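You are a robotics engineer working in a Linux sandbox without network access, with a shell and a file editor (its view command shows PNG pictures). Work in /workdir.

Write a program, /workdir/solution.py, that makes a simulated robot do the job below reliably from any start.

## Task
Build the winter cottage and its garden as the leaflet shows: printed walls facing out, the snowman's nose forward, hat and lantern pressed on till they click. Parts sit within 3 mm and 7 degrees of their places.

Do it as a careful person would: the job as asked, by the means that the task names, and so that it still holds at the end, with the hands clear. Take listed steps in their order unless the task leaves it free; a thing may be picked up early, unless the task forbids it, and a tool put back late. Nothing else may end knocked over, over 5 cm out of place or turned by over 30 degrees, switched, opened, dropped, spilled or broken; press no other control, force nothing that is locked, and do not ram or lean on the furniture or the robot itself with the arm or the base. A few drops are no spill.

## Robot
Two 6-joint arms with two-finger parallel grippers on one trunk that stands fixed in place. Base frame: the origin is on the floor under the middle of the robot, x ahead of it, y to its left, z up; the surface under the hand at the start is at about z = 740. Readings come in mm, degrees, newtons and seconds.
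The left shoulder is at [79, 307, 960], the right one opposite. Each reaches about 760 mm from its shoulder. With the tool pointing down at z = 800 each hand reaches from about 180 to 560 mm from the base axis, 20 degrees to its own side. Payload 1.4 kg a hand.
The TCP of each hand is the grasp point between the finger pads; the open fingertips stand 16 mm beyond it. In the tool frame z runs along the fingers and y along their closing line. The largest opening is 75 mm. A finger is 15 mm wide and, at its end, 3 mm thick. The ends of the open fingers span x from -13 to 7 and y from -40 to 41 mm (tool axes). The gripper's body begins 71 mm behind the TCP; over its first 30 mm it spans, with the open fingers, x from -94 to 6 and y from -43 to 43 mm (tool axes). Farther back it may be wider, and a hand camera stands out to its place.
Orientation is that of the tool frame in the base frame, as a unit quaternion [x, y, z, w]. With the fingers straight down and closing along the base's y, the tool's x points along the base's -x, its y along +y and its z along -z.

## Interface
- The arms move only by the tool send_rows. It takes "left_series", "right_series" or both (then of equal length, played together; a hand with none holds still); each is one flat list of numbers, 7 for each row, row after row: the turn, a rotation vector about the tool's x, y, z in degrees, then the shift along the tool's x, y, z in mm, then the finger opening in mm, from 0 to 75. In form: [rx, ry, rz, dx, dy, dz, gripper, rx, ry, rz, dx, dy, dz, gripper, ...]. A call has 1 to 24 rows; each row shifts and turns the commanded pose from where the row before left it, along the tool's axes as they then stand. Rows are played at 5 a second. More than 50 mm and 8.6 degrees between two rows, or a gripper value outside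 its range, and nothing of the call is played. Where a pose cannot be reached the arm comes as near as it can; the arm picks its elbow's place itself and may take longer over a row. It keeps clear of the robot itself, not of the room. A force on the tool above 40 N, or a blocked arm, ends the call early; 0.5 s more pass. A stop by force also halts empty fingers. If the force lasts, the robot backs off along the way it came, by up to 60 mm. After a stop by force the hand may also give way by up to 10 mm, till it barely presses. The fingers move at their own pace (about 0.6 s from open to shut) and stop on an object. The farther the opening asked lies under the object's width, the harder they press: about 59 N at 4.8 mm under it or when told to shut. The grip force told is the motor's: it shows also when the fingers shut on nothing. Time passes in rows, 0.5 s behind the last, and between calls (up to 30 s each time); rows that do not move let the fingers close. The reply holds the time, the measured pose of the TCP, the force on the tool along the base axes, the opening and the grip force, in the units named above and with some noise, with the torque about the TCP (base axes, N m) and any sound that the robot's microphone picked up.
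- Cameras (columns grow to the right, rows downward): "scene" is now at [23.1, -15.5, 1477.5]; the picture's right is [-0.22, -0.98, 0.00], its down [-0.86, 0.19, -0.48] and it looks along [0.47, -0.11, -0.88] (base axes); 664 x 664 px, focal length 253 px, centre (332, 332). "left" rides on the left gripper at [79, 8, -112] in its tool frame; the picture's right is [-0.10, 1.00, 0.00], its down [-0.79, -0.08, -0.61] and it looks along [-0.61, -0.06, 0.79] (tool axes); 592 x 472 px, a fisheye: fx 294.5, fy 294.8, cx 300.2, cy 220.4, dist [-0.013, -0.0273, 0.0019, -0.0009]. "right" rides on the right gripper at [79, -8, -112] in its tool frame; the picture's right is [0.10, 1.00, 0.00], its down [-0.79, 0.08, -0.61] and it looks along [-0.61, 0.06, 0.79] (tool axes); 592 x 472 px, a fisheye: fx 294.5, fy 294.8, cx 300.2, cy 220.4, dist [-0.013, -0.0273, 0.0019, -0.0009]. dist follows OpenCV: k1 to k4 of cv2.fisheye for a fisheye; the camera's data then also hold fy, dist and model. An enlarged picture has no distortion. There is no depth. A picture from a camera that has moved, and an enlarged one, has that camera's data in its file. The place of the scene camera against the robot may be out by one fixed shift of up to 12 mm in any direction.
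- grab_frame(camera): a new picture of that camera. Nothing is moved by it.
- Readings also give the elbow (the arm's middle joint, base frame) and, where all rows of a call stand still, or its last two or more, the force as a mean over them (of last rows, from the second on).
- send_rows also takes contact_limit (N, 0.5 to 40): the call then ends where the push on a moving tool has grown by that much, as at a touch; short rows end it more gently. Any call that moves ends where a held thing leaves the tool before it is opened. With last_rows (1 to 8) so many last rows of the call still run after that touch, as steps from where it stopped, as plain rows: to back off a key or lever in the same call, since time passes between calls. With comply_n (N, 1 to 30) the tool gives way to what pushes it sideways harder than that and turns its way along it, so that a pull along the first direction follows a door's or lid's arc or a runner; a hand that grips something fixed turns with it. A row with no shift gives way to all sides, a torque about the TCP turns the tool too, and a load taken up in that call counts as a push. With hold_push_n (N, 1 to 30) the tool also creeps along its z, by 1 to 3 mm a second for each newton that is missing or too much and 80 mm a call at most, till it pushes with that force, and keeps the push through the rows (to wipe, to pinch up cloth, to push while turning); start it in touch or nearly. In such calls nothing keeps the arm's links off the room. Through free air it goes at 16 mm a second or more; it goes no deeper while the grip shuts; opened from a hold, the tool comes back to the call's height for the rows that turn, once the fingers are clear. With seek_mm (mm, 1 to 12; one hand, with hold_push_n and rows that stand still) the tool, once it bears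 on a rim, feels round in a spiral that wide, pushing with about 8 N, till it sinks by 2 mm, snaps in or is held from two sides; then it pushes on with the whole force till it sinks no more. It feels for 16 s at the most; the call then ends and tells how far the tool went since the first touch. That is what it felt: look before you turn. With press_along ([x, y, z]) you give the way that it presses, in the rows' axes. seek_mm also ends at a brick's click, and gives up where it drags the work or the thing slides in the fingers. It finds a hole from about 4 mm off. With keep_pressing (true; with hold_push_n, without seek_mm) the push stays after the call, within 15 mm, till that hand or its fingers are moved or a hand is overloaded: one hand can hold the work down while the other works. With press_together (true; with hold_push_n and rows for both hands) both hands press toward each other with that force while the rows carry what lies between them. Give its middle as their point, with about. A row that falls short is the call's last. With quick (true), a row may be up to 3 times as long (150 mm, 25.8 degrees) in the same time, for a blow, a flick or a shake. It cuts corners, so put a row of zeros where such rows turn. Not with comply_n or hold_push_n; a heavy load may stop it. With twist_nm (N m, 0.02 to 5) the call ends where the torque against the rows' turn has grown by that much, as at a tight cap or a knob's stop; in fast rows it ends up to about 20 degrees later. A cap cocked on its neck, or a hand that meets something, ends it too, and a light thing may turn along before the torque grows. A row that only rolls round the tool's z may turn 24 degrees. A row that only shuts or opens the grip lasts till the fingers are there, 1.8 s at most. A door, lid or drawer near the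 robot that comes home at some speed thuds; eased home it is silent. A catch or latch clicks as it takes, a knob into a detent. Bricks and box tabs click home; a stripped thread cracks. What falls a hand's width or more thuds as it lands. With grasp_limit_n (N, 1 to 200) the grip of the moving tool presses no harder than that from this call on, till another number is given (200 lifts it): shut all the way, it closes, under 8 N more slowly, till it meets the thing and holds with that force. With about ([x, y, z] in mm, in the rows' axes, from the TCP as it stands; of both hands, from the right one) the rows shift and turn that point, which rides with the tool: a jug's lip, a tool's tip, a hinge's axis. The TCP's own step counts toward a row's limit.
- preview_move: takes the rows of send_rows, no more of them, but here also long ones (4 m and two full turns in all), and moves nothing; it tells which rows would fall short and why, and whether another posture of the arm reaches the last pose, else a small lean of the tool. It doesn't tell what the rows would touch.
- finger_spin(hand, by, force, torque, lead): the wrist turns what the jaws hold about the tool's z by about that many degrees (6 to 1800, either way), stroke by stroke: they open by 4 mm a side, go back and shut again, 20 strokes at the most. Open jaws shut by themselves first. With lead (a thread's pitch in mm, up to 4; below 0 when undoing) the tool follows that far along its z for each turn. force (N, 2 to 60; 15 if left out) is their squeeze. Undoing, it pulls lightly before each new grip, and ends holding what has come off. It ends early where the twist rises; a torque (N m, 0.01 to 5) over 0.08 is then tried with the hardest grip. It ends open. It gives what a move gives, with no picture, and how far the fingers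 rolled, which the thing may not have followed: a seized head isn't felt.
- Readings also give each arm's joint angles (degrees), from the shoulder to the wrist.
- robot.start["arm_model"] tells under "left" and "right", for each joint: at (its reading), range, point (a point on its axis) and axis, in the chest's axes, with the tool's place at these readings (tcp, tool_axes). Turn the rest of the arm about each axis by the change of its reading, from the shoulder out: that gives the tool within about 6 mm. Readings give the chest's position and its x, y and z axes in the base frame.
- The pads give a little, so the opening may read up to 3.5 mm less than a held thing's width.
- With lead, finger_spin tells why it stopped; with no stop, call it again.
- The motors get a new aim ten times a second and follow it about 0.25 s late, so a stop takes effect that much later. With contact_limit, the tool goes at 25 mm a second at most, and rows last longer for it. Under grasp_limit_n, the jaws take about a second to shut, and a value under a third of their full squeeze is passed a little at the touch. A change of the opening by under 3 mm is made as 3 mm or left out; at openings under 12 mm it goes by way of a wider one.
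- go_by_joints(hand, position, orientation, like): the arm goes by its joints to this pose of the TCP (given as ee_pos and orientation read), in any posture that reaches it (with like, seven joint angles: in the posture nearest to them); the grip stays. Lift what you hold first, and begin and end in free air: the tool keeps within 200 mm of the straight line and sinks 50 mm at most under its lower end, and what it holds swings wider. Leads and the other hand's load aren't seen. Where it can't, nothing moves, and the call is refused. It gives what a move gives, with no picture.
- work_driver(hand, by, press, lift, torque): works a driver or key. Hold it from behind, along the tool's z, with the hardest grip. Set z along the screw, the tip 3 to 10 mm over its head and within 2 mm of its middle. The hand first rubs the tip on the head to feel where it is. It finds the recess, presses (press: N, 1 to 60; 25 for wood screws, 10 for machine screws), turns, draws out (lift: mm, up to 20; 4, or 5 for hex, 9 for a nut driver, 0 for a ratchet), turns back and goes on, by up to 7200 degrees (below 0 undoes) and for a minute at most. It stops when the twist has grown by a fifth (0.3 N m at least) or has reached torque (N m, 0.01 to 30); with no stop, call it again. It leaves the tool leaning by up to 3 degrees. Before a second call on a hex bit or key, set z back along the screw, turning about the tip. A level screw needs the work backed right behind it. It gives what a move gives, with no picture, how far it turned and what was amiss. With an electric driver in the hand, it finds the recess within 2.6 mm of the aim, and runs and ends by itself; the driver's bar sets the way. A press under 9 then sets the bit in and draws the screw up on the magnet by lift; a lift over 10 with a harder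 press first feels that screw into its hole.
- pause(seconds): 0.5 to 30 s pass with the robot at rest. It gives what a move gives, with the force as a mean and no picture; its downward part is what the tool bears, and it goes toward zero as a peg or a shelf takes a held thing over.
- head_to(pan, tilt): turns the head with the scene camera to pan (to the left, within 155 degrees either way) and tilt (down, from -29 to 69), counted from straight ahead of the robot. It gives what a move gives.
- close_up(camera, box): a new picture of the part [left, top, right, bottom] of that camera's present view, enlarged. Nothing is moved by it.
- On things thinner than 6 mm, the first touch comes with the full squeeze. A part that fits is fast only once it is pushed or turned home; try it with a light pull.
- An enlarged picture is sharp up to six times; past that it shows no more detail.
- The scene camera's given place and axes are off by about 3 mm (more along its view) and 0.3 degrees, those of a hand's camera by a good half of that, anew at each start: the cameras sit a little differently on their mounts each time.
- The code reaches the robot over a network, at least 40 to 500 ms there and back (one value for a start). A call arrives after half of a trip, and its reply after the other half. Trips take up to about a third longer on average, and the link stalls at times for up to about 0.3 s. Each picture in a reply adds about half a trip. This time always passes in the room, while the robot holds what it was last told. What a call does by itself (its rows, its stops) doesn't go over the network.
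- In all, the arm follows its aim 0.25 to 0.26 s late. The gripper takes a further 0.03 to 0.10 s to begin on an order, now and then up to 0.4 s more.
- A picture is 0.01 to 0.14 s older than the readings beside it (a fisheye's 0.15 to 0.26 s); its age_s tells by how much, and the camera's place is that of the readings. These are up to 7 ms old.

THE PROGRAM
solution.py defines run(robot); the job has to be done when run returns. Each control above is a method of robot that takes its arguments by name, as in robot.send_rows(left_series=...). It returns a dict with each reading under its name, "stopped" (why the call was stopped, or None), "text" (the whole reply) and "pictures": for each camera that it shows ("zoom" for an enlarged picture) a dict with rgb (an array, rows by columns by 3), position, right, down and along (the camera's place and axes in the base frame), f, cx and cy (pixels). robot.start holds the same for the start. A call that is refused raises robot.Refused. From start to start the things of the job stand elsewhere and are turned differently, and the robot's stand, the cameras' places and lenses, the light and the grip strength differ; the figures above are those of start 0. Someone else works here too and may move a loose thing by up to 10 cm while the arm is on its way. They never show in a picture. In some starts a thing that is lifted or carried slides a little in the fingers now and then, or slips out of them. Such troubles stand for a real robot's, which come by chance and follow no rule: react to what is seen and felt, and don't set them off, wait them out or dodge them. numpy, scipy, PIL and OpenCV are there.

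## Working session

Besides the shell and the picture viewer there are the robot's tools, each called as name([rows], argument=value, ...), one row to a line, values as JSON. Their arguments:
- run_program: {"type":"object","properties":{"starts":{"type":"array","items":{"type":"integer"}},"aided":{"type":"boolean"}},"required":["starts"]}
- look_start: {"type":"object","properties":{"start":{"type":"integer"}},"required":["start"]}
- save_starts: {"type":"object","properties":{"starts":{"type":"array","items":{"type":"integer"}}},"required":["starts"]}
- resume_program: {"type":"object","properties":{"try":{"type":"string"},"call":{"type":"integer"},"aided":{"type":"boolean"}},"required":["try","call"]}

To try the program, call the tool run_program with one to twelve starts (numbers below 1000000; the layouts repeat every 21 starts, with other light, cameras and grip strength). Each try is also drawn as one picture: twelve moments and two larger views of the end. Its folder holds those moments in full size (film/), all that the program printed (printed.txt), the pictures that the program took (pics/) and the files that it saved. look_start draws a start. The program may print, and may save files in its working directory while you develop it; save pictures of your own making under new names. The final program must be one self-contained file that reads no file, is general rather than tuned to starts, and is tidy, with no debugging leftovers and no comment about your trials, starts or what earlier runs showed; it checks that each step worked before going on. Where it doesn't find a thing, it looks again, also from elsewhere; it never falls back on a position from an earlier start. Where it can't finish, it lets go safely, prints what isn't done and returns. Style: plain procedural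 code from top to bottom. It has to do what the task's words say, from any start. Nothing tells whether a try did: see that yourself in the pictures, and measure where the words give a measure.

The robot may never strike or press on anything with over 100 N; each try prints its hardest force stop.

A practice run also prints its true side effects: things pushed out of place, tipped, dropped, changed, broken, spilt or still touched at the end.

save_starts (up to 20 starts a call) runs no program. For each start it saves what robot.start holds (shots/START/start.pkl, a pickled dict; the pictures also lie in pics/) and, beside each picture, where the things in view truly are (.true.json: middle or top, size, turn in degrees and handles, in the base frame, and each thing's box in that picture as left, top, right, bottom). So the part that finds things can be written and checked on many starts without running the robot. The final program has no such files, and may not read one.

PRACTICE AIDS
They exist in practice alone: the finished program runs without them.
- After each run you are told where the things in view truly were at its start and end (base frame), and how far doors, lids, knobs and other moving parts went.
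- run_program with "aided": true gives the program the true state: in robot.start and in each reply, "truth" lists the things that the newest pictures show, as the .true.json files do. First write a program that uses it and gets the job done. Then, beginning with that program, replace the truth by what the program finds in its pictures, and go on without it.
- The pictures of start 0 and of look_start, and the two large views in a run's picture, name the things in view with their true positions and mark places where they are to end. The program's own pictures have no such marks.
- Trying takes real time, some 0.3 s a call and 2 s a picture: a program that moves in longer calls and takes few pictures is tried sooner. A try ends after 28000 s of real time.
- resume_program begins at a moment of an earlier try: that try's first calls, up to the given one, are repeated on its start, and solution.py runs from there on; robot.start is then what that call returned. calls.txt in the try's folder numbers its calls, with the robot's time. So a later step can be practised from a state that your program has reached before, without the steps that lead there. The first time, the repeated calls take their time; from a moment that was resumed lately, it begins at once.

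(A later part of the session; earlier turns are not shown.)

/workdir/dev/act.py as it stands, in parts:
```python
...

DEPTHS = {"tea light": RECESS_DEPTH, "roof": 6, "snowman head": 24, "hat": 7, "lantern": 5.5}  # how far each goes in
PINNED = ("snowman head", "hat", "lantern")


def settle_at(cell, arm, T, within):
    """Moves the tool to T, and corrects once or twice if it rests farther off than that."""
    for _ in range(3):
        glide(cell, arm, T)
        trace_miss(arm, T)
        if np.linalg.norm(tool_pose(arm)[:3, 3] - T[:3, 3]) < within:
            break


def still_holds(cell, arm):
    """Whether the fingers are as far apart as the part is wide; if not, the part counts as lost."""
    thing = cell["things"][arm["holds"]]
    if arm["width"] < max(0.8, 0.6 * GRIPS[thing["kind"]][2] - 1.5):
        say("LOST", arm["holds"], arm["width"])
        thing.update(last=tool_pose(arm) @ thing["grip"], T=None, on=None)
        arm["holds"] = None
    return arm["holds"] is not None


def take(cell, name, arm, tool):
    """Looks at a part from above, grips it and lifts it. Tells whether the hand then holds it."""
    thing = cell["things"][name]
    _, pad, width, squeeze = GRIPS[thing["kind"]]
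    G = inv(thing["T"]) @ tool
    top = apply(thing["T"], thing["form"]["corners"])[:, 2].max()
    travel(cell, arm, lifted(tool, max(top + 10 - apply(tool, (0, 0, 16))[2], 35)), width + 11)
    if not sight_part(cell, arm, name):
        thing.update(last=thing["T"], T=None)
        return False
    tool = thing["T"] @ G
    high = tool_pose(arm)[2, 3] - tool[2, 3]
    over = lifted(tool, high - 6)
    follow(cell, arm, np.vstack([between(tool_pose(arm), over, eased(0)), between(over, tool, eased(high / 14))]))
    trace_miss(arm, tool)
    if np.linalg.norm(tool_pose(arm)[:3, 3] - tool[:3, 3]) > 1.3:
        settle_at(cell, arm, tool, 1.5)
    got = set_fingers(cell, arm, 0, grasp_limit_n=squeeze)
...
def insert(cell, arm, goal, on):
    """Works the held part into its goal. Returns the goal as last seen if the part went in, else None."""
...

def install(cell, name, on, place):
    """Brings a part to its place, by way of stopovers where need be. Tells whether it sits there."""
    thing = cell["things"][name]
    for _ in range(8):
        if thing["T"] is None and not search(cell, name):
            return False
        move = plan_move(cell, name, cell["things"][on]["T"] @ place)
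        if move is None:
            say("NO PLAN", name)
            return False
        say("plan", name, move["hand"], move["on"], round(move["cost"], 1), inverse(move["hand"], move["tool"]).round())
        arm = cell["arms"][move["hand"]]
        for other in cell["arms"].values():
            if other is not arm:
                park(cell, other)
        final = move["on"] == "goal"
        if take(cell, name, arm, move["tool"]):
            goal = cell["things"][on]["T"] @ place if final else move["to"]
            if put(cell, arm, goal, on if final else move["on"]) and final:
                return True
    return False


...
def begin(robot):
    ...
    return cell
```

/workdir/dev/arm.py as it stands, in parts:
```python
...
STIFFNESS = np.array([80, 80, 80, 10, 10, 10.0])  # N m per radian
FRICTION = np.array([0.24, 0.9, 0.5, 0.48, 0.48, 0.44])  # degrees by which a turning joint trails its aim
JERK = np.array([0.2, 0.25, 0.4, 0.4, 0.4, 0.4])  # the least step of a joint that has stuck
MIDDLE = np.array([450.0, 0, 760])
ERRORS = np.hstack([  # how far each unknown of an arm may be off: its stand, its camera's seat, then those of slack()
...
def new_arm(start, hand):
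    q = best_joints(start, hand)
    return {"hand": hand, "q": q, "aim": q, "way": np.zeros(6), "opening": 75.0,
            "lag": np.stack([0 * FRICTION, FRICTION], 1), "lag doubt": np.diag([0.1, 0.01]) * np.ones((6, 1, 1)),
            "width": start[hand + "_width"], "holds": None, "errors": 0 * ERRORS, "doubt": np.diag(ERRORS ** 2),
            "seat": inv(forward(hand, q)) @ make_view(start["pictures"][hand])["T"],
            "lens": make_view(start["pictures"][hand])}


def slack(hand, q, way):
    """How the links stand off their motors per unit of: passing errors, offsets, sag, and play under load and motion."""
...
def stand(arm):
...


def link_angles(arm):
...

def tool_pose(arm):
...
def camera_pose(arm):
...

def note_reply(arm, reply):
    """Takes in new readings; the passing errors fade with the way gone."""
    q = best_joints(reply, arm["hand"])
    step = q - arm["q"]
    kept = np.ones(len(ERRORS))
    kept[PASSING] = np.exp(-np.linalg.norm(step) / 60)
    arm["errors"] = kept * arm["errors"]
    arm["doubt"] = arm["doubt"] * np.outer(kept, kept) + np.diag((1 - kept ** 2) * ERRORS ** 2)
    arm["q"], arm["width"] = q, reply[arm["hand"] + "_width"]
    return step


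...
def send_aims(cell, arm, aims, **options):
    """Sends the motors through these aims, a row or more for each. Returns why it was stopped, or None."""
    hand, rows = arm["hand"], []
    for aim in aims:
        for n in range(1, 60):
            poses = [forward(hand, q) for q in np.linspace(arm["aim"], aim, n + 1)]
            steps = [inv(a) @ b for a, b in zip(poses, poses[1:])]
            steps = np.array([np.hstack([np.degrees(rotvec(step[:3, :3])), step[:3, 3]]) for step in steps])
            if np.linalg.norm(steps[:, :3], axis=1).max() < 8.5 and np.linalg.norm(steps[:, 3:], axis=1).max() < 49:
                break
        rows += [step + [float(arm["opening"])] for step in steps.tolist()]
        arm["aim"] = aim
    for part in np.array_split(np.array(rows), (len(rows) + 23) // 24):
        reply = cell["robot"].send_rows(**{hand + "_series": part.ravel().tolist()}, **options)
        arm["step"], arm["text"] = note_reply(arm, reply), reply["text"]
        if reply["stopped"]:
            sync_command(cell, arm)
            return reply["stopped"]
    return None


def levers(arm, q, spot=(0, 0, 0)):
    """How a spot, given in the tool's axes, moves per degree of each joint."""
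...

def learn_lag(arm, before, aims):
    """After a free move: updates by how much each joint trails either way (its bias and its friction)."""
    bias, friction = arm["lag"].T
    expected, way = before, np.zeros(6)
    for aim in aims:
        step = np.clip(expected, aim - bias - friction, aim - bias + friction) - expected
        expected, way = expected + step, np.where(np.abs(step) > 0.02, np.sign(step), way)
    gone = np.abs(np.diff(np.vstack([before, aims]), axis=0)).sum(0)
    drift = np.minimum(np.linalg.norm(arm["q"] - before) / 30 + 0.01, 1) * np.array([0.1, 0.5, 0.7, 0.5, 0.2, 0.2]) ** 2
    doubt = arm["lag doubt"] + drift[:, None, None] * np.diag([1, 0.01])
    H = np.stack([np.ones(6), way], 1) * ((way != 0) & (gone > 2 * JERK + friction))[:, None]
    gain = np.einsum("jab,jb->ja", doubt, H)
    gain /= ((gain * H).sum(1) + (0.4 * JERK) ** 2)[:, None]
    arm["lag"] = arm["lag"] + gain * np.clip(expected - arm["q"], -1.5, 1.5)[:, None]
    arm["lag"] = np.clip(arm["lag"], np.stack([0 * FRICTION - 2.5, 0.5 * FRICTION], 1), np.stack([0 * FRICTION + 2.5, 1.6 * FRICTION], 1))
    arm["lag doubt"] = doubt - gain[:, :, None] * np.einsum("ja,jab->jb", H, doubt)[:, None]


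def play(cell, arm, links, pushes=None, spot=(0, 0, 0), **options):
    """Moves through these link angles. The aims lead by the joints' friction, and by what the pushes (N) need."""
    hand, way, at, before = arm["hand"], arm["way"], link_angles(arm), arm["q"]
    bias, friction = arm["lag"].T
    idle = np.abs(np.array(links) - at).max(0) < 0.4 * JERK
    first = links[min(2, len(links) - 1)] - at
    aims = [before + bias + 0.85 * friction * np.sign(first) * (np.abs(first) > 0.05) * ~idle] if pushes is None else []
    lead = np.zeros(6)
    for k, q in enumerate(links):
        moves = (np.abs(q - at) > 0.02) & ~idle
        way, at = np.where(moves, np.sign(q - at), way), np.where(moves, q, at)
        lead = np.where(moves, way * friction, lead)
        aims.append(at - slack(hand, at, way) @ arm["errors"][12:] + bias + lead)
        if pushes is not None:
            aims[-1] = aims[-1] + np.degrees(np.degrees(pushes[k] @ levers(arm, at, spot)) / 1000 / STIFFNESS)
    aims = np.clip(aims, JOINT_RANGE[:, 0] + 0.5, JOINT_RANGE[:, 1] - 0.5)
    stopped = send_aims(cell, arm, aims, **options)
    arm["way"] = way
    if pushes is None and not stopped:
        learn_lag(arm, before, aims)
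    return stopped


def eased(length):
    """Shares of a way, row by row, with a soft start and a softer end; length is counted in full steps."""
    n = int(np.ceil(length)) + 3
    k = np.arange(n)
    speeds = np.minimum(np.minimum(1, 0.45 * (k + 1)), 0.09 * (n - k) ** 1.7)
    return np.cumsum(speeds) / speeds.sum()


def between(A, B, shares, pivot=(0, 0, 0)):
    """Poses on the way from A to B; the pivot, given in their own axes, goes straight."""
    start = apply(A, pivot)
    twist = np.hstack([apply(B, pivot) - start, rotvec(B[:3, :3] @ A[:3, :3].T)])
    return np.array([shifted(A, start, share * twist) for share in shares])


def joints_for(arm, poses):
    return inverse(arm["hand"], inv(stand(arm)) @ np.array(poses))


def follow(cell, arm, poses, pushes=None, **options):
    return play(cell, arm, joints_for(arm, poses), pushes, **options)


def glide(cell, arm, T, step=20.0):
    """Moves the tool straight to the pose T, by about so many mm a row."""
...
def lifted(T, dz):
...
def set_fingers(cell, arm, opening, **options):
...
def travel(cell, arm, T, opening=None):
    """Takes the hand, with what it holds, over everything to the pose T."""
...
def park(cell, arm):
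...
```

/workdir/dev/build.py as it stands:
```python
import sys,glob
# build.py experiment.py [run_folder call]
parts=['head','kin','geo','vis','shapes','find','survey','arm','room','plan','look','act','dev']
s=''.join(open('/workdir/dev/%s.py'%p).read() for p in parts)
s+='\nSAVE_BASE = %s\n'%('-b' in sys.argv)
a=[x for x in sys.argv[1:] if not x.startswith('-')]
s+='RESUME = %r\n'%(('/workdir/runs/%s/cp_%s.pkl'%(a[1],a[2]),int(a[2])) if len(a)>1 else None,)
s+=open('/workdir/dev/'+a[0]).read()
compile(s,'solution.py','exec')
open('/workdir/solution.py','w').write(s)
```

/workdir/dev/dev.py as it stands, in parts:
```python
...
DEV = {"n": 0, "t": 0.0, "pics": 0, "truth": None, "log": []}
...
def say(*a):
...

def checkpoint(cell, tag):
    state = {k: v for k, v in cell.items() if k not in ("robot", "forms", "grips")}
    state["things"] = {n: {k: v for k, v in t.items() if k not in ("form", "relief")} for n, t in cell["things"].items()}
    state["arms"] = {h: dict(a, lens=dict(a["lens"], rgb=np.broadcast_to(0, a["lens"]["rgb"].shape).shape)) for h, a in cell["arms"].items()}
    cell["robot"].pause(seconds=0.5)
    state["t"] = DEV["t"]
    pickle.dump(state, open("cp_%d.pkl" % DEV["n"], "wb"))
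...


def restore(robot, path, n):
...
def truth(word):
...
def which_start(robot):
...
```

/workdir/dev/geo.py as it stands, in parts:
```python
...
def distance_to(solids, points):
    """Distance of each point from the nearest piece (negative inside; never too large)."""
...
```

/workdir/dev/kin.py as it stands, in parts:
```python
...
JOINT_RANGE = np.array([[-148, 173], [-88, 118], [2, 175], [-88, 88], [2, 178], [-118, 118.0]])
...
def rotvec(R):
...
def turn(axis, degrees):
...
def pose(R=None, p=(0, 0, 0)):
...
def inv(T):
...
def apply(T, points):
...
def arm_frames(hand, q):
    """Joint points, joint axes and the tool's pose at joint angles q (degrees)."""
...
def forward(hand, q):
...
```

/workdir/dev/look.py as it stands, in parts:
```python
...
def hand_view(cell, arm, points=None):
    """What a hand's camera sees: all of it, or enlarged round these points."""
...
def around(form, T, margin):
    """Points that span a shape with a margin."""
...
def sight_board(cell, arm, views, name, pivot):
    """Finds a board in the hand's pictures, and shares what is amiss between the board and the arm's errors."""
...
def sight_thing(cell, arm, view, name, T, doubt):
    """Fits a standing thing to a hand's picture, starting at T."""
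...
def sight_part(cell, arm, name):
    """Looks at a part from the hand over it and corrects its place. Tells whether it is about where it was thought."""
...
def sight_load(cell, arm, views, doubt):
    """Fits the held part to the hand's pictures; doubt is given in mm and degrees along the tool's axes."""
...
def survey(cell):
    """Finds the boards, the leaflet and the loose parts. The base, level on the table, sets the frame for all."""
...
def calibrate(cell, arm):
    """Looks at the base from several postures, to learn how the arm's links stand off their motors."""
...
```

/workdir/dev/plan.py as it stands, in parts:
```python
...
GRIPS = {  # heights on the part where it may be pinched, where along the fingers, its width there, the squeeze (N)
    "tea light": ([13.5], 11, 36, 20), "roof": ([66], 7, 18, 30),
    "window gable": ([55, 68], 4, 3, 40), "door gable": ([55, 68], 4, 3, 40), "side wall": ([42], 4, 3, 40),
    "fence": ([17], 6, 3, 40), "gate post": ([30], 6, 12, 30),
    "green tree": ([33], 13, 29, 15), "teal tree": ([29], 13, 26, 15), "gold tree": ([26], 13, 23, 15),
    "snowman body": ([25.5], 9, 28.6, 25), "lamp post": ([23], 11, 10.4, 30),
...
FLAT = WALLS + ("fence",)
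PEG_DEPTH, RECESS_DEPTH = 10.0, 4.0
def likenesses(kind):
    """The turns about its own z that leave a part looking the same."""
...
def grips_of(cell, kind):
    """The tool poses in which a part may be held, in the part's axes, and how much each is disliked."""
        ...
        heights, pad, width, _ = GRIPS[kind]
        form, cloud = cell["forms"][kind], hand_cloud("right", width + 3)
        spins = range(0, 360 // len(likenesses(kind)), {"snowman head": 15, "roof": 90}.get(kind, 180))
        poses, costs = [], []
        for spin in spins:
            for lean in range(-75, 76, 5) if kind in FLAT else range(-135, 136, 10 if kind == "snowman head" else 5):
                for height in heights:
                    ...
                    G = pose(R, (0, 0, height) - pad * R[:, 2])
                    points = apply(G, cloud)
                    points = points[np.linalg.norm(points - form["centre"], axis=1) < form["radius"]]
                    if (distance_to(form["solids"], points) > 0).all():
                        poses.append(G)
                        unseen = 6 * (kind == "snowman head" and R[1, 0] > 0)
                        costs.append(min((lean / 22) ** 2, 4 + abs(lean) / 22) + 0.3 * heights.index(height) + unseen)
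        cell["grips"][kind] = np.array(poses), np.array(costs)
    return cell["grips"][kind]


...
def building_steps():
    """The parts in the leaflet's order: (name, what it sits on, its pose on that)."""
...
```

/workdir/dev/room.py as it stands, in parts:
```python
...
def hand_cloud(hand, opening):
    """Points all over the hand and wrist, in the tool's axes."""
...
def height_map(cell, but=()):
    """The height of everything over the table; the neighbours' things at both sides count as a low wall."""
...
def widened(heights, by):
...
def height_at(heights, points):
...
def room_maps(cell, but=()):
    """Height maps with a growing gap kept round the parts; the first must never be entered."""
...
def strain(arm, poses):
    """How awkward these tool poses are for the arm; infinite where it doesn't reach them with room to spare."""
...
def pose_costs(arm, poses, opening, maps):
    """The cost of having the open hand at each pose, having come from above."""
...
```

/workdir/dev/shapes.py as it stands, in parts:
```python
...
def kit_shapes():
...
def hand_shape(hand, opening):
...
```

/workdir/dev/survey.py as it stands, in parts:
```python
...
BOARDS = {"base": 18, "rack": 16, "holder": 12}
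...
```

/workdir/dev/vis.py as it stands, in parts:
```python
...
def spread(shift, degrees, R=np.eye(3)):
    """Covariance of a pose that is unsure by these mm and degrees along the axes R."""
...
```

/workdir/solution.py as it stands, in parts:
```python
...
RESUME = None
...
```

View /workdir/start0/pics/000_scene.png

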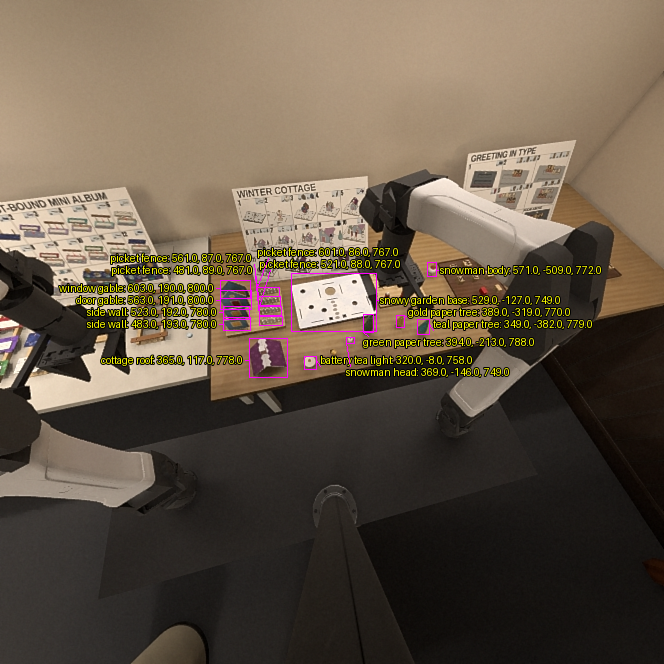

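```bash
cd /workdir/dev; nproc; cp arm.py /tmp/arm_v2.py; cp act.py /tmp/act_v2.py; python3 - <<'EOF'
s=open('arm.py').read()
s=s.replace('''FRICTION = np.array([0.24, 0.9, 0.5, 0.48, 0.48, 0.44])  # degrees by which a turning joint trails its aim
JERK = np.array([0.2, 0.25, 0.4, 0.4, 0.4, 0.4])  # the least step of a joint that has stuck
''','''FRICTION = np.array([0.3, 0.95, 0.5, 0.5, 0.62, 0.52])  # degrees by which a turning joint trails its aim
JERK = np.array([0.15, 0.25, 0.35, 0.42, 0.39, 0.37])  # the least step of a joint that has stuck
''')
s=s.replace('''"way": np.zeros(6), "opening": 75.0,
            "lag": np.stack([0 * FRICTION, FRICTION], 1), "lag doubt": np.diag([0.1, 0.01]) * np.ones((6, 1, 1)),
''','''"way": np.zeros(6), "bias": np.zeros(6), "opening": 75.0, "snapped": False,
''')
s=s.replace('''    arm["q"], arm["width"] = q, reply[arm["hand"] + "_width"]
    return step
''','''    arm["q"], arm["width"] = q, reply[arm["hand"] + "_width"]
    arm["snapped"] = arm["snapped"] or "snap" in reply["text"]
''')
s=s.replace('''        arm["step"], arm["text"] = note_reply(arm, reply), reply["text"]
''','''        note_reply(arm, reply)
''')
a=s.index('def learn_lag'); b=s.index('def eased')
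s=s[:a]+'''def play(cell, arm, links, pushes=None, spot=(0, 0, 0), **options):
    """Moves through these link angles. The aims lead by the joints' friction, and by what the pushes (N) need.

    A move without pushes is a free one: it teaches how far each joint rests off its aim hereabouts.
    """
    hand, way, at, before, bias = arm["hand"], arm["way"], link_angles(arm), arm["q"], arm["bias"]
    span = np.abs(np.array(links) - at).max(0)
    idle = span < 0.4 * JERK
    first = links[min(2, len(links) - 1)] - at
    aims = [before + bias + 0.7 * FRICTION * np.sign(first) * (np.abs(first) > 0.05) * ~idle] if pushes is None else []
    stretch = np.zeros(6)
    for k, q in enumerate(links):
        step = (q - at) * (np.abs(q - at) > 0.02) * ~idle
        stretch = step + stretch * (step * stretch >= 0)
        way, at = np.where(step != 0, np.sign(step), way), at + step
        aims.append(at - slack(hand, at, way) @ arm["errors"][12:] + bias + np.sign(stretch) * FRICTION)
        if pushes is not None:
            aims[-1] = aims[-1] + np.degrees(np.degrees(pushes[k] @ levers(arm, at, spot)) / 1000 / STIFFNESS)
    stopped = send_aims(cell, arm, np.clip(aims, JOINT_RANGE[:, 0] + 0.5, JOINT_RANGE[:, 1] - 0.5), **options)
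    step, lag = arm["q"] - before, arm["aim"] - arm["q"]
    arm["way"] = np.where(span > 2, way, np.where(np.abs(step) > 0.08, np.sign(step), arm["way"]))
    if pushes is None and not stopped:
        bias = bias * np.exp(-np.linalg.norm(span) / 30)
        turned = (np.abs(stretch) > 2) | (step * np.sign(stretch) > 0.6 * JERK)
        bias = bias + 0.4 * turned * (lag - np.sign(stretch) * FRICTION - bias)
        arm["bias"] = np.clip(bias, lag - FRICTION - 0.3 * JERK, lag + FRICTION + 0.3 * JERK).clip(-2.5, 2.5)
    return stopped


def on_arc(arm, q, spot, rise):
    """The link angles q, with the shoulder alone turned so that a spot on the tool rises by so many mm."""
    return q + np.eye(6)[1] * rise / levers(arm, q, spot)[2, 1]


def inch(cell, arm, T, spot, within, above=0):
    """Brings a spot on the tool to its place in the pose T by the joints' least steps. Tells whether it moved.

    With above, it ends that much higher, where the shoulder alone will lower it onto its place.
    """
    for count in range(7):
        now, q = tool_pose(arm), link_angles(arm)
        effects = np.vstack([levers(arm, q, spot), arm_frames(arm["hand"], q)[1].T])
        miss = np.hstack([apply(now, spot) - apply(T, spot), np.degrees(rotvec(now[:3, :3] @ T[:3, :3].T))])
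        weights = np.diag([1, 1, 1, 0.16, 0.16, 0.16])
        if above:
            arc = effects[:, 1] / effects[2, 1]
            miss, weights[:, 2] = miss - above * arc, -weights @ arc
            weights[2, 2] = 0.16
        effects, miss = weights @ effects, weights @ miss
        trace_inch(arm, miss)
        if np.linalg.norm(miss) < within * (1 + 0.08 * count):
            break
        jerks = effects[:, 1:] * JERK[1:]
        middle = np.round(np.linalg.solve(jerks.T @ jerks + 0.05 * np.eye(5), -jerks.T @ miss))
        steps = np.insert(middle + np.indices((5,) * 5).reshape(5, -1).T - 2, 0, 0, axis=1) * JERK
        take_up = np.diag(slack(arm["hand"], q, np.ones(6))[:, -3:] @ np.diag(arm["errors"][-3:]) @ np.eye(6)[[0, 4, 5]])
        steps += take_up * (np.sign(steps) - arm["way"]) * (steps != 0)
        costs = ((miss + steps @ effects.T) ** 2).sum(1) + (steps != 0) @ ((0.25 * effects * JERK) ** 2).sum(0)
        if not steps[costs.argmin()].any():
            break
        arm["asked"] = steps[costs.argmin()]
        play(cell, arm, q + np.outer([0.5, 1], steps[costs.argmin()]))
    return count > 0


'''+s[b:]
s=s.replace('''        take_up = np.diag(slack(arm["hand"], q, np.ones(6))[:, -3:] @ np.diag(arm["errors"][-3:]) @ np.eye(6)[[0, 4, 5]])
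        steps += take_up * (np.sign(steps) - arm["way"]) * (steps != 0)
''','''        backlash = slack(arm["hand"], q, np.ones(6))[:, -3:] @ arm["errors"][-3:]
        steps += backlash * (np.sign(steps) - arm["way"]) * (steps != 0)
''')
s=s.replace('''def follow(cell, arm, poses, pushes=None, **options):
    return play(cell, arm, joints_for(arm, poses), pushes, **options)
''','''def follow(cell, arm, poses, pushes=None, spot=(0, 0, 0)):
    return play(cell, arm, joints_for(arm, poses), pushes, spot)
''')
open('arm.py','w').write(s)

s=open('dev.py').read()
s=s.replace('''def checkpoint''','''def trace_inch(arm, miss):
    extra = ()
    if "asked" in arm: extra = ("asked", arm.pop("asked").round(2), "got", (arm["q"] - DEV["q0"]).round(2))
    DEV["q0"] = arm["q"]
    say("inch %.2f" % np.linalg.norm(miss), miss.round(1), *extra)


def checkpoint''')
open('dev.py','w').write(s)

s=open('plan.py').read()
s=s.replace('''        form, cloud = cell["forms"][kind], hand_cloud("right", width + 3)
        spins = range(0, 360 // len(likenesses(kind)), {"snowman head": 15, "roof": 90}.get(kind, 180))
''','''        form, solids = cell["forms"][kind], hand_shape("right", width + 3)["solids"]
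        spins = range(0, 360 // len(likenesses(kind)), 90 if kind == "roof" else 180)
        if kind == "snowman head":
            spins = (70, 80, 90, 100, 110, 250, 270, 290)
''')
s=s.replace('''                    points = apply(G, cloud)
                    points = points[np.linalg.norm(points - form["centre"], axis=1) < form["radius"]]
                    if (distance_to(form["solids"], points) > 0).all():
''','''                    if (distance_to(solids, apply(inv(G), form["skin"][:, :3])) > 0).all():
''')
open('plan.py','w').write(s)
EOF
python3 - <<'EOF'
import sys;sys.path.insert(0,'/workdir/dev')
from lib import *
cell={'forms':kit_shapes(),'grips':{}}
for k in GRIPS:
    t=time.time();g,c=grips_of(cell,k); lean=np.degrees(np.arccos(-g[:,2,2]))
    print(k,len(g),lean.max().round(),'%.2fs'%(time.time()-t))
g,c=grips_of(cell,'snowman head'); print(g[c.argmin()])
EOF
```

```text
2
tea light 55 135.0 0.03s
roof 81 135.0 0.09s
window gable 124 75.0 0.09s
door gable 124 75.0 0.09s
side wall 62 75.0 0.03s
fence 31 75.0 0.01s
gate post 55 135.0 0.02s
green tree 55 135.0 0.03s
teal tree 55 135.0 0.03s
gold tree 55 135.0 0.02s
snowman body 55 135.0 0.03s
lamp post 38 110.0 0.02s
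snowman head 224 135.0 0.17s
hat 29 95.0 0.02s
lantern 55 135.0 0.02s
[[-0.34 -0.94 -0.03  0.34]
 [-0.94  0.34 -0.08  0.94]
 [ 0.09  0.   -1.   19.96]
 [ 0.    0.    0.    1.  ]]
```

```bash
cd /workdir/dev; python3 - <<'EOF'
s=open('plan.py').read()
s=s.replace('''range(-135, 136, 10 if kind == "snowman head" else 5):''','''range(-130, 131, 10 if kind == "snowman head" else 5):''')
s=s.replace('''                        unseen = 6 * (kind == "snowman head" and R[1, 0] > 0)
                        costs.append(min((lean / 22) ** 2, 4 + abs(lean) / 22) + 0.3 * heights.index(height) + unseen)
''','''                        nose = 6 * (R[1, 0] > 0) + 5 * R[0, 0] ** 2 if kind == "snowman head" else 0
                        costs.append(min((lean / 22) ** 2, 4 + abs(lean) / 22) + 0.3 * heights.index(height) + nose)
''')
open('plan.py','w').write(s)

s=open('act.py').read()
head=s[:s.index('DEPTHS = ')]
tail=s[s.index('def install'):]
mid='''DEPTHS = {"tea light": RECESS_DEPTH, "roof": 6, "snowman head": 24, "hat": 7, "lantern": 5.5}  # how far each goes in
PINNED = ("snowman head", "hat", "lantern")
GUESSES = [(0, 0), (0, 0), (0.9, 0), (-0.9, 0), (0, 0.8), (0, -0.8), (0, 0), (1.7, 0), (-1.7, 0), (0.8, 0.8),
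           (-0.8, -0.8), (0.8, -0.8), (-0.8, 0.8), (0, 0)]
HOVER = 4.0


def load_of(cell, arm):
    return cell["things"][arm["holds"]]


def load_pose(cell, arm):
    return tool_pose(arm) @ load_of(cell, arm)["grip"]


def still_holds(cell, arm):
    """Whether the fingers are as far apart as the part is wide; if not, the part counts as lost."""
    if arm["holds"] and arm["width"] < max(0.8, 0.6 * GRIPS[load_of(cell, arm)["kind"]][2] - 1.5):
        say("LOST", arm["holds"], arm["width"])
        load_of(cell, arm).update(last=load_pose(cell, arm), T=None, on=None)
        arm["holds"] = None
    return arm["holds"] is not None


def roomy_opening(cell, arm, name, tool, least):
    """How far the fingers can be opened round a part, with the tool at this pose."""
    maps, width = room_maps(cell, [name]), GRIPS[cell["things"][name]["kind"]][2]
    openings = width + np.arange(least, 18, 3)
    costs = [pose_costs(arm, tool[None], opening, maps)[0] - 0.1 * opening for opening in openings]
    return float(openings[np.argmin(costs)])


def take(cell, name, arm, tool):
    """Looks at a part from above, grips it and lifts it. Tells whether the hand then holds it."""
    thing = cell["things"][name]
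    _, pad, width, squeeze = GRIPS[thing["kind"]]
    G, opening = inv(thing["T"]) @ tool, roomy_opening(cell, arm, name, tool, 11)
    top = apply(thing["T"], thing["form"]["corners"])[:, 2].max()
    travel(cell, arm, lifted(tool, max(top + 10 - apply(tool, (0, 0, 16))[2], 35)), opening)
    if not sight_part(cell, arm, name):
        thing.update(last=thing["T"], T=None)
        return False
    tool = thing["T"] @ G
    high = tool_pose(arm)[2, 3] - tool[2, 3]
    over = lifted(tool, high - 6)
    follow(cell, arm, np.vstack([between(tool_pose(arm), over, eased(0)), between(over, tool, eased(high / 14))]))
    inch(cell, arm, tool, (0, 0, pad), 1.5)
    got = set_fingers(cell, arm, 0, grasp_limit_n=squeeze)
    say("gripped", name, got, DEV["last"][arm["hand"] + "_grip_force"])
    if not max(0.8, width - 6) < got < width + 3.5:
        set_fingers(cell, arm, opening)
        glide(cell, arm, lifted(tool_pose(arm), 30), 10)
        return False
    grip = inv(tool_pose(arm)) @ thing["T"]
    grip[1, 3] = inv(G)[1, 3]
    thing.update(grip=grip, on=arm["hand"])
    arm.update(holds=name, deeper=0.0)
    glide(cell, arm, lifted(tool_pose(arm), 18), 6)
    return still_holds(cell, arm)


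def nearest_likeness(cell, arm, goal):
    """The goal, turned to where the hand can best set its load down."""
    thing = load_of(cell, arm)
    goals = goal @ likenesses(thing["kind"])
    costs = pose_costs(arm, goals @ inv(thing["grip"]), GRIPS[thing["kind"]][2] + 7, room_maps(cell))
    if not np.isfinite(costs.min()):
        costs = strain(arm, goals @ inv(thing["grip"]))
    return goals[costs.argmin()]


def clear_rise(cell, form, goal):
    """How far over its goal a part is clear of everything."""
    points = apply(goal, form["skin"][:, :3])
    return (height_at(widened(height_map(cell), 4), points) - points[:, 2]).max()


def deepen(cell, arm, by):
    """Takes the held part to lie so many mm lower, along the camera's line of sight."""
    T = load_pose(cell, arm)
    ray = T[:3, 3] - camera_pose(arm)[:3, 3]
    load_of(cell, arm)["grip"] = inv(tool_pose(arm)) @ pose(None, -by * ray / min(ray[2], -60)) @ T


def look_at_both(cell, arm, goal, on, closely=True):
    """Finds the goal against the camera and, closely, the held part in the hand. Returns the goal, or None."""
    thing = load_of(cell, arm)
    views = [hand_view(cell, arm)]
    if closely:
        views.append(hand_view(cell, arm, np.vstack([around(thing["form"], T, 4) for T in (goal, load_pose(cell, arm))])))
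    if on in cell["things"]:
        place = inv(cell["things"][on]["T"]) @ goal
        if not sight_board(cell, arm, views, on if on in BOARDS else "base", goal[:3, 3]):
            return None
        if closely and on not in BOARDS:
            found = sight_thing(cell, arm, views[1], on, cell["things"][on]["T"], spread((0.4, 0.4, 0.1), (0.1, 0.1, 0.01)))
            cell["things"][on]["T"] = found["T"]
        goal = cell["things"][on]["T"] @ place
    for doubt in (((1.5, 1.5, 1.2), (1.5, 2.5, 1.5)), ((4, 2, 4), (3, 10, 3)))[:2 * closely]:
        found = sight_load(cell, arm, views[1:], doubt)
        if found["share"] > 0.45:
            thing["grip"] = inv(tool_pose(arm)) @ found["T"]
            deepen(cell, arm, arm["deeper"])
            break
    return goal


def goal_axes(cell, arm, goal):
    """The pose of the part's leading end at its goal, with y along the fingers' closing line and z up."""
    thing = load_of(cell, arm)
    across = (goal @ inv(thing["grip"]))[:3, 1] * (1, 1, 0)
    if thing["kind"] in FLAT:
        across = goal[:3, 1] * np.sign(across @ goal[:3, 1])
    across /= np.linalg.norm(across)
    end = (0, 0, -PEG_DEPTH if thing["kind"] in FLAT else 0)
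    return pose(np.stack([np.cross(across, (0, 0, 1)), across, (0, 0, 1)], 1), apply(goal, end))


def off_goal(cell, arm, goal):
    """How far the held part's leading end is from its goal: along, across, up."""
    axes = goal_axes(cell, arm, goal)
    return (inv(axes) @ load_pose(cell, arm) @ inv(goal) @ axes)[:3, 3]


def tool_for(cell, arm, goal, row):
    """The tool's pose, and the part's leading end in its axes, for a row.

    A row tells that end's place (along, across and up from its goal), and may add the part's tilt and roll.
    """
    axes, row = goal_axes(cell, arm, goal), np.hstack([row, 0, 0])
    tool = inv(axes) @ goal @ inv(load_of(cell, arm)["grip"])
    return axes @ pose(turn("y", row[3]) @ turn("x", row[4]), row[:3]) @ tool, inv(tool)[:3, 3]


def steer(cell, arm, goal, *stops):
    """Moves the held part from stop to stop: (row, steps to take, push in N by then). Returns where it then is."""
    poses, pushes = [tool_pose(arm)], [np.zeros(3)]
    for row, count, push in stops:
        T, spot = tool_for(cell, arm, goal, row)
        poses += list(between(poses[-1], T, np.arange(1, count + 1) / count, spot))
        pushes += list(np.linspace(pushes[-1], push, count + 1)[1:])
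    follow(cell, arm, poses[1:], np.array(pushes[1:]) @ goal_axes(cell, arm, goal)[:3, :3].T, spot)
    off = off_goal(cell, arm, goal)
    say("steer to", np.round(stops[-1][0], 1), "off", off.round(1), DEV["last"][arm["hand"] + "_contact_force"], arm["width"])
    return off


def hover(cell, arm, goal, row):
    """Glides to where the shoulder alone will lower the held part to this row."""
    T, spot = tool_for(cell, arm, goal, row)
    glide(cell, arm, stand(arm) @ forward(arm["hand"], on_arc(arm, joints_for(arm, T), spot, HOVER)), 6)


def dip(cell, arm, goal, row, within):
    """Lines the hovering part up over this row, and lowers it till it lands or is a little past it."""
    T, spot = tool_for(cell, arm, goal, row)
    inch(cell, arm, T, spot, within, HOVER)
    q, high = link_angles(arm), off_goal(cell, arm, goal)[2] - row[2] + 2
    play(cell, arm, [on_arc(arm, q, spot, -high * share) for share in (0.2, 0.45, 0.7, 1)],
         np.outer((0, 0, 0, 0.7), (0, 0, -1)), spot)
    say("dip to", np.round(row, 1), "off", off_goal(cell, arm, goal).round(1))
    return off_goal(cell, arm, goal)


def pass_gables(cell, arm, goal):
    """Lowers a side wall between the gables, one corner first. Tells whether it got between them."""
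    for attempt, s in enumerate(slants(cell, arm, goal, [(-3 * s, 0, 60, 6 * s) for s in (1, -1)])[:, 3].tolist() * 3):
        s, back = np.sign(s), 3 + attempt // 2
        hover(cell, arm, goal, (-back * s, 0, 65, 6 * s))
        dip(cell, arm, goal, (-back * s, 0, 65, 6 * s), 1.0)
        off = steer(cell, arm, goal, ((-back * s, 0, 60, 6 * s), 2, (0, 0, 0)), ((0.3 * s, 0, 60, 6 * s), 3, (0.3 * s, 0, 0)),
                    ((0.6 * s, 0, 53, 3.5 * s), 4, (0.3 * s, 0, 0)), ((0, 0, 47, 1.5 * s), 2, (0, 0, -0.5)))
        if off[2] < 52:
            steer(cell, arm, goal, ((0, 0, 22), 5, (0, 0, 0)))
            return True
        steer(cell, arm, goal, ((off[0], off[1], 70, 3 * s), 4, (0, 0, 0)))
    return False


def slants(cell, arm, goal, rows):
    """Those of these rows that leave the hand most room, the best first."""
    tools = np.array([tool_for(cell, arm, goal, row)[0] for row in rows])
    costs = pose_costs(arm, tools, arm["width"], room_maps(cell))
    order = np.argsort(costs, kind="stable")
    return np.array(rows, float)[order[costs[order] <= costs.min() + 4]]


def first_touch(cell, arm, goal, attempt):
    """The row at which a part is to touch: upright over its goal, or aslant and beside it, to be slid in."""
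    kind = load_of(cell, arm)["kind"]
    depth = DEPTHS.get(kind, PEG_DEPTH)
    if kind in FLAT:
        tilt, back = (2, 1.2) if kind == "side wall" else (4, 2.5)
        rows = [(-back * s, -2.2 * side, depth + 0.13 + 0.35 * tilt, tilt * s, -5 * side)
                for s, side in ((1, 1), (-1, -1), (-1, 1), (1, -1))]
    elif kind in PINNED or kind == "roof" or attempt % 3 == 0:
        return np.hstack([GUESSES[attempt if kind in PINNED else attempt // 3], depth, 0, 0])
    else:
        roll = 3.5 if kind == "tea light" else 5
        rows = [(0, -2 * side, depth + 0.9, 0, -roll * side) for side in (1, -1)]
    rows = slants(cell, arm, goal, rows)
    return rows[attempt % len(rows)]


def slide_in(cell, arm, goal, row, depth):
    """Slides a part that stands aslant beside its slot or hole across till it hooks in, then rights it."""
    along, across, rim, tilt, roll = row
    s, side = np.sign(tilt), -np.sign(across)
    return steer(cell, arm, goal, ((along, 1.5 * side, rim - 2, tilt, roll), 5, (0, 2.2 * side, -1.2)),
                 ((along, 0.3 * side, rim - 3.5, tilt, roll), 2, (0, 0.7 * side, -1.5)),
                 ((s, 0, rim - 3.5, tilt, roll / 2), 3, (1.5 * s, 0, -1.2)),
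                 ((s, 0, depth - 5), 3, (s, 0, -1.2)), ((0, 0, depth - 6), 2, (0, 0, -1.5)))


def seat(cell, arm, goal, off):
    """Lowers a part that has gone in to the bottom, with a wiggle where it sticks. Returns its height then."""
    while off[2] > 9:
        before, off = off[2], steer(cell, arm, goal, ((0, 0, off[2] - 7), 3, (0, 0, -0.5)))
        if off[2] > before - 2:
            break
    off = steer(cell, arm, goal, ((off[0] / 2, off[1] / 2, -2), 3, (0, 0, -2)), ((off[0] / 2, off[1] / 2, -2), 1, (0, 0, -3)))
    if off[2] > 1.5 and load_of(cell, arm)["kind"] not in ("hat", "lantern"):
        ways = [(1, 0), (0, 1), (-1, 0), (0, -1), (0.5, 0), (0, 0)]
        off = steer(cell, arm, goal, *[((x, y, -2, x, y), 2, (1.5 * x, 1.5 * y, -3.5)) for x, y in ways])
    return off[2]


def press_home(cell, arm, goal):
    """Presses the held part straight down, harder and harder, till it clicks. Tells whether it did."""
    for force in (12, 19, 25, 31):
        if not arm["snapped"]:
            x, y, _ = off_goal(cell, arm, goal)
            steer(cell, arm, goal, *[((x, y, -1), count, (0, 0, -push)) for count, push in ((7, force), (2, force), (4, 1))])
    return arm["snapped"]


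def insert(cell, arm, goal, on):
    """Works the held part into its goal. Returns the goal as last seen if the part went in, else None."""
    kind = load_of(cell, arm)["kind"]
    depth = DEPTHS.get(kind, PEG_DEPTH)
    if kind == "side wall" and clear_rise(cell, cell["forms"][kind], goal) > 40 and not pass_gables(cell, arm, goal):
        return None
    arm["snapped"] = False
    for attempt in range(len(GUESSES)):
        row = first_touch(cell, arm, goal, attempt)
        hover(cell, arm, goal, row)
        goal = look_at_both(cell, arm, goal, on, attempt > 0)
        if goal is None or not still_holds(cell, arm):
            return None
        off = dip(cell, arm, goal, row, 1.0 if row[4] else 0.5)
        if row[4]:
            off = slide_in(cell, arm, goal, row, depth)
        else:
            off = steer(cell, arm, goal, ((off[0], off[1], depth - 6), 3, (0, 0, -1)))
        if off[2] < depth - 2.6:
            high = seat(cell, arm, goal, off)
            if press_home(cell, arm, goal) if kind in ("hat", "lantern") else high < 2.5:
                say("IN", arm["holds"], "attempt", attempt, "high %.1f" % off_goal(cell, arm, goal)[2])
                return goal
        elif not row[4] and abs(off[2] - depth) < 4:
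            by = 0.6 * (off[2] - depth + 0.4)
            arm["deeper"] += by
            deepen(cell, arm, by)
        off = off_goal(cell, arm, goal)
        steer(cell, arm, goal, ((off[0], off[1], depth + 6), 2 + int(abs(depth + 6 - off[2]) / 4), (0, 0, 0)))
        if not still_holds(cell, arm):
            return None
    return None


def let_go(cell, arm, T, on):
    """Opens the fingers round the part, which now stands at T, and lifts them clear of it."""
    name, thing = arm["holds"], load_of(cell, arm)
    play(cell, arm, [link_angles(arm)] * 2, np.outer((1, 0), (0, 0, -1)))
    set_fingers(cell, arm, roomy_opening(cell, arm, name, tool_pose(arm), 8))
    thing.update(T=T, on=on)
    arm["holds"] = None
    top = apply(T, thing["form"]["corners"])[:, 2].max()
    glide(cell, arm, lifted(tool_pose(arm), max(top + 8 - apply(tool_pose(arm), (0, 0, 16))[2], 25)), 12)


def put(cell, arm, goal, on):
    """Carries the held part to its goal on a board, a pin or the table, and leaves it there. Tells whether it sits."""
    name, thing = arm["holds"], load_of(cell, arm)
    turned = nearest_likeness(cell, arm, goal)
    likeness_back = inv(turned) @ goal
    travel(cell, arm, lifted(turned, clear_rise(cell, thing["form"], turned) + 11) @ inv(thing["grip"]))
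    if not still_holds(cell, arm):
        return False
    seen = look_at_both(cell, arm, turned, on)
    if seen is not None and on is None:
        hover(cell, arm, seen, (0, 0, 1))
        steer(cell, arm, seen, ((0, 0, -2), 4, (0, 0, -0.5)))
    elif seen is not None:
        seen = insert(cell, arm, seen, on)
    if seen is None:
        say("GAVE UP", name)
        if arm["holds"]:
            steer(cell, arm, turned, ((0, 0, 0), 6, (0, 0, 0)))
            let_go(cell, arm, load_pose(cell, arm), None)
        return False
    goal = seen @ likeness_back
    let_go(cell, arm, goal, on if on in BOARDS or on is None else "base")
    found = sight_thing(cell, arm, hand_view(cell, arm, around(thing["form"], goal, 10)), name, goal,
                        spread((0.6, 0.6, 3), (1.5, 1.5, 4 if name == "snowman head" else 0.5)))
    say(truth(name.split()[0]))
    return True


'''
open('act.py','w').write(head+mid+tail)
EOF
cat > e8.py <<'EOF'

def experiment(robot):
    names = [s[0] for s in building_steps()]
    if RESUME:
        cell = restore(robot, *RESUME)
    else:
        cell = begin(robot)
        cell["only"] = {13: names[:6], 16: names[6:9] + names[14:18]}.get(which_start(robot), names[9:14])
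        survey(cell)
        for arm in cell["arms"].values():
            calibrate(cell, arm)
            park(cell, arm)
    for name, on, place in building_steps():
        if cell["things"][name]["done"] or name not in cell["only"]: continue
        checkpoint(cell, name)
        ok = install(cell, name, on, place)
        cell["things"][name]["done"] = True
        say("RESULT", name, ok)
        if not ok and name in ("lamp post", "snowman body"): break
    for arm in cell["arms"].values():
        park(cell, arm)
    checkpoint(cell, "end")
EOF
python3 build.py e8.py; python3 /tmp/pl.py 13 16 2 11 12 15
```

```text
13: teli=R-15/1 wiga=L-10/17>R-30/4 doga=L-25/4 siwa1=L-5/15>R-20/4 siwa2=L-20/7 ro=R-25/2 grtr=R-30/3 tetr=R-40/4 gotr=R-10/2 snbo=R-50/6 lapo=R15/3 la=R55/11 snhe=R-20/4 ha=R-10/2 gapo1=R-30/3 gapo2=R-20/1 fe1=R-30/6 fe2=L-15/1 fe3=L-25/3 fe4=L-25/4 4s
16: teli=R-15/1 wiga=L-25/7 doga=L-10/2 siwa1=L-20/5 siwa2=L-20/4 ro=L-25/2 grtr=L-25/2 tetr=R-15/1 gotr=R-40/5 snbo=R-25/2 lapo=R10/2 la=R110/35>R-50/8 snhe=R20/12 ha=R-10/2 gapo1=R-30/3 gapo2=R-20/1 fe1=L-20/3 fe2=L-15/1 fe3=L-10/2 fe4=L-25/4 5s
2: teli=R-10/1 wiga=L-35/10 doga=L-20/3 siwa1=L-25/9 siwa2=L-20/5 ro=R-25/2 grtr=R-25/3 tetr=R-10/0 gotr=R-40/5 snbo=R-25/2 lapo=R10/2 la=R-60/10 snhe=L-20/4 ha=R20/4 gapo1=R-30/3 gapo2=R-20/1 fe1=R-20/4 fe2=L-15/1 fe3=L-15/2 fe4=L-25/3 2s
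11: teli=R-15/1 wiga=L-25/25>R-40/9 doga=L-40/7 siwa1=L-15/15>R-20/3 siwa2=L-15/15>R-20/4 ro=R-30/2 grtr=R-30/2 tetr=R-15/1 gotr=R-10/1 snbo=R-30/2 lapo=R-40/4 la=L-45/8 snhe=R-0/8 ha=R-10/2 gapo1=R-30/2 gapo2=R-20/1 fe1=R-30/5 fe2=L-15/1 fe3=L-40/6 fe4=L-35/6 2s
12: teli=R-10/1 wiga=L-25/17>R-20/3 doga=L-40/7 siwa1=L-15/15>R-20/3 siwa2=L-15/15>R-20/3 ro=R-20/3 grtr=R-25/2 tetr=R-10/1 gotr=R-5/1 snbo=R-50/6 lapo=R10/2 la=R-55/10 snhe=R20/19>R-10/3 ha=R-5/2 gapo1=R-30/2 gapo2=R-20/1 fe1=R-20/2 fe2=L-15/1 fe3=L-40/6 fe4=L-35/5 4s
15: teli=R-20/1 wiga=L-20/18>R-40/5 doga=L-30/5 siwa1=L-5/15>R-20/3 siwa2=L-20/9 ro=R-30/3 grtr=R-35/4 tetr=R-15/1 gotr=R-20/4 snbo=R-35/3 lapo=R10/2 la=R-45/7 snhe=L-30/6 ha=R-10/2 gapo1=R-30/3 gapo2=R-20/1 fe1=L-45/7 fe2=L-15/1 fe3=L-25/3 fe4=L-20/3 2s
```

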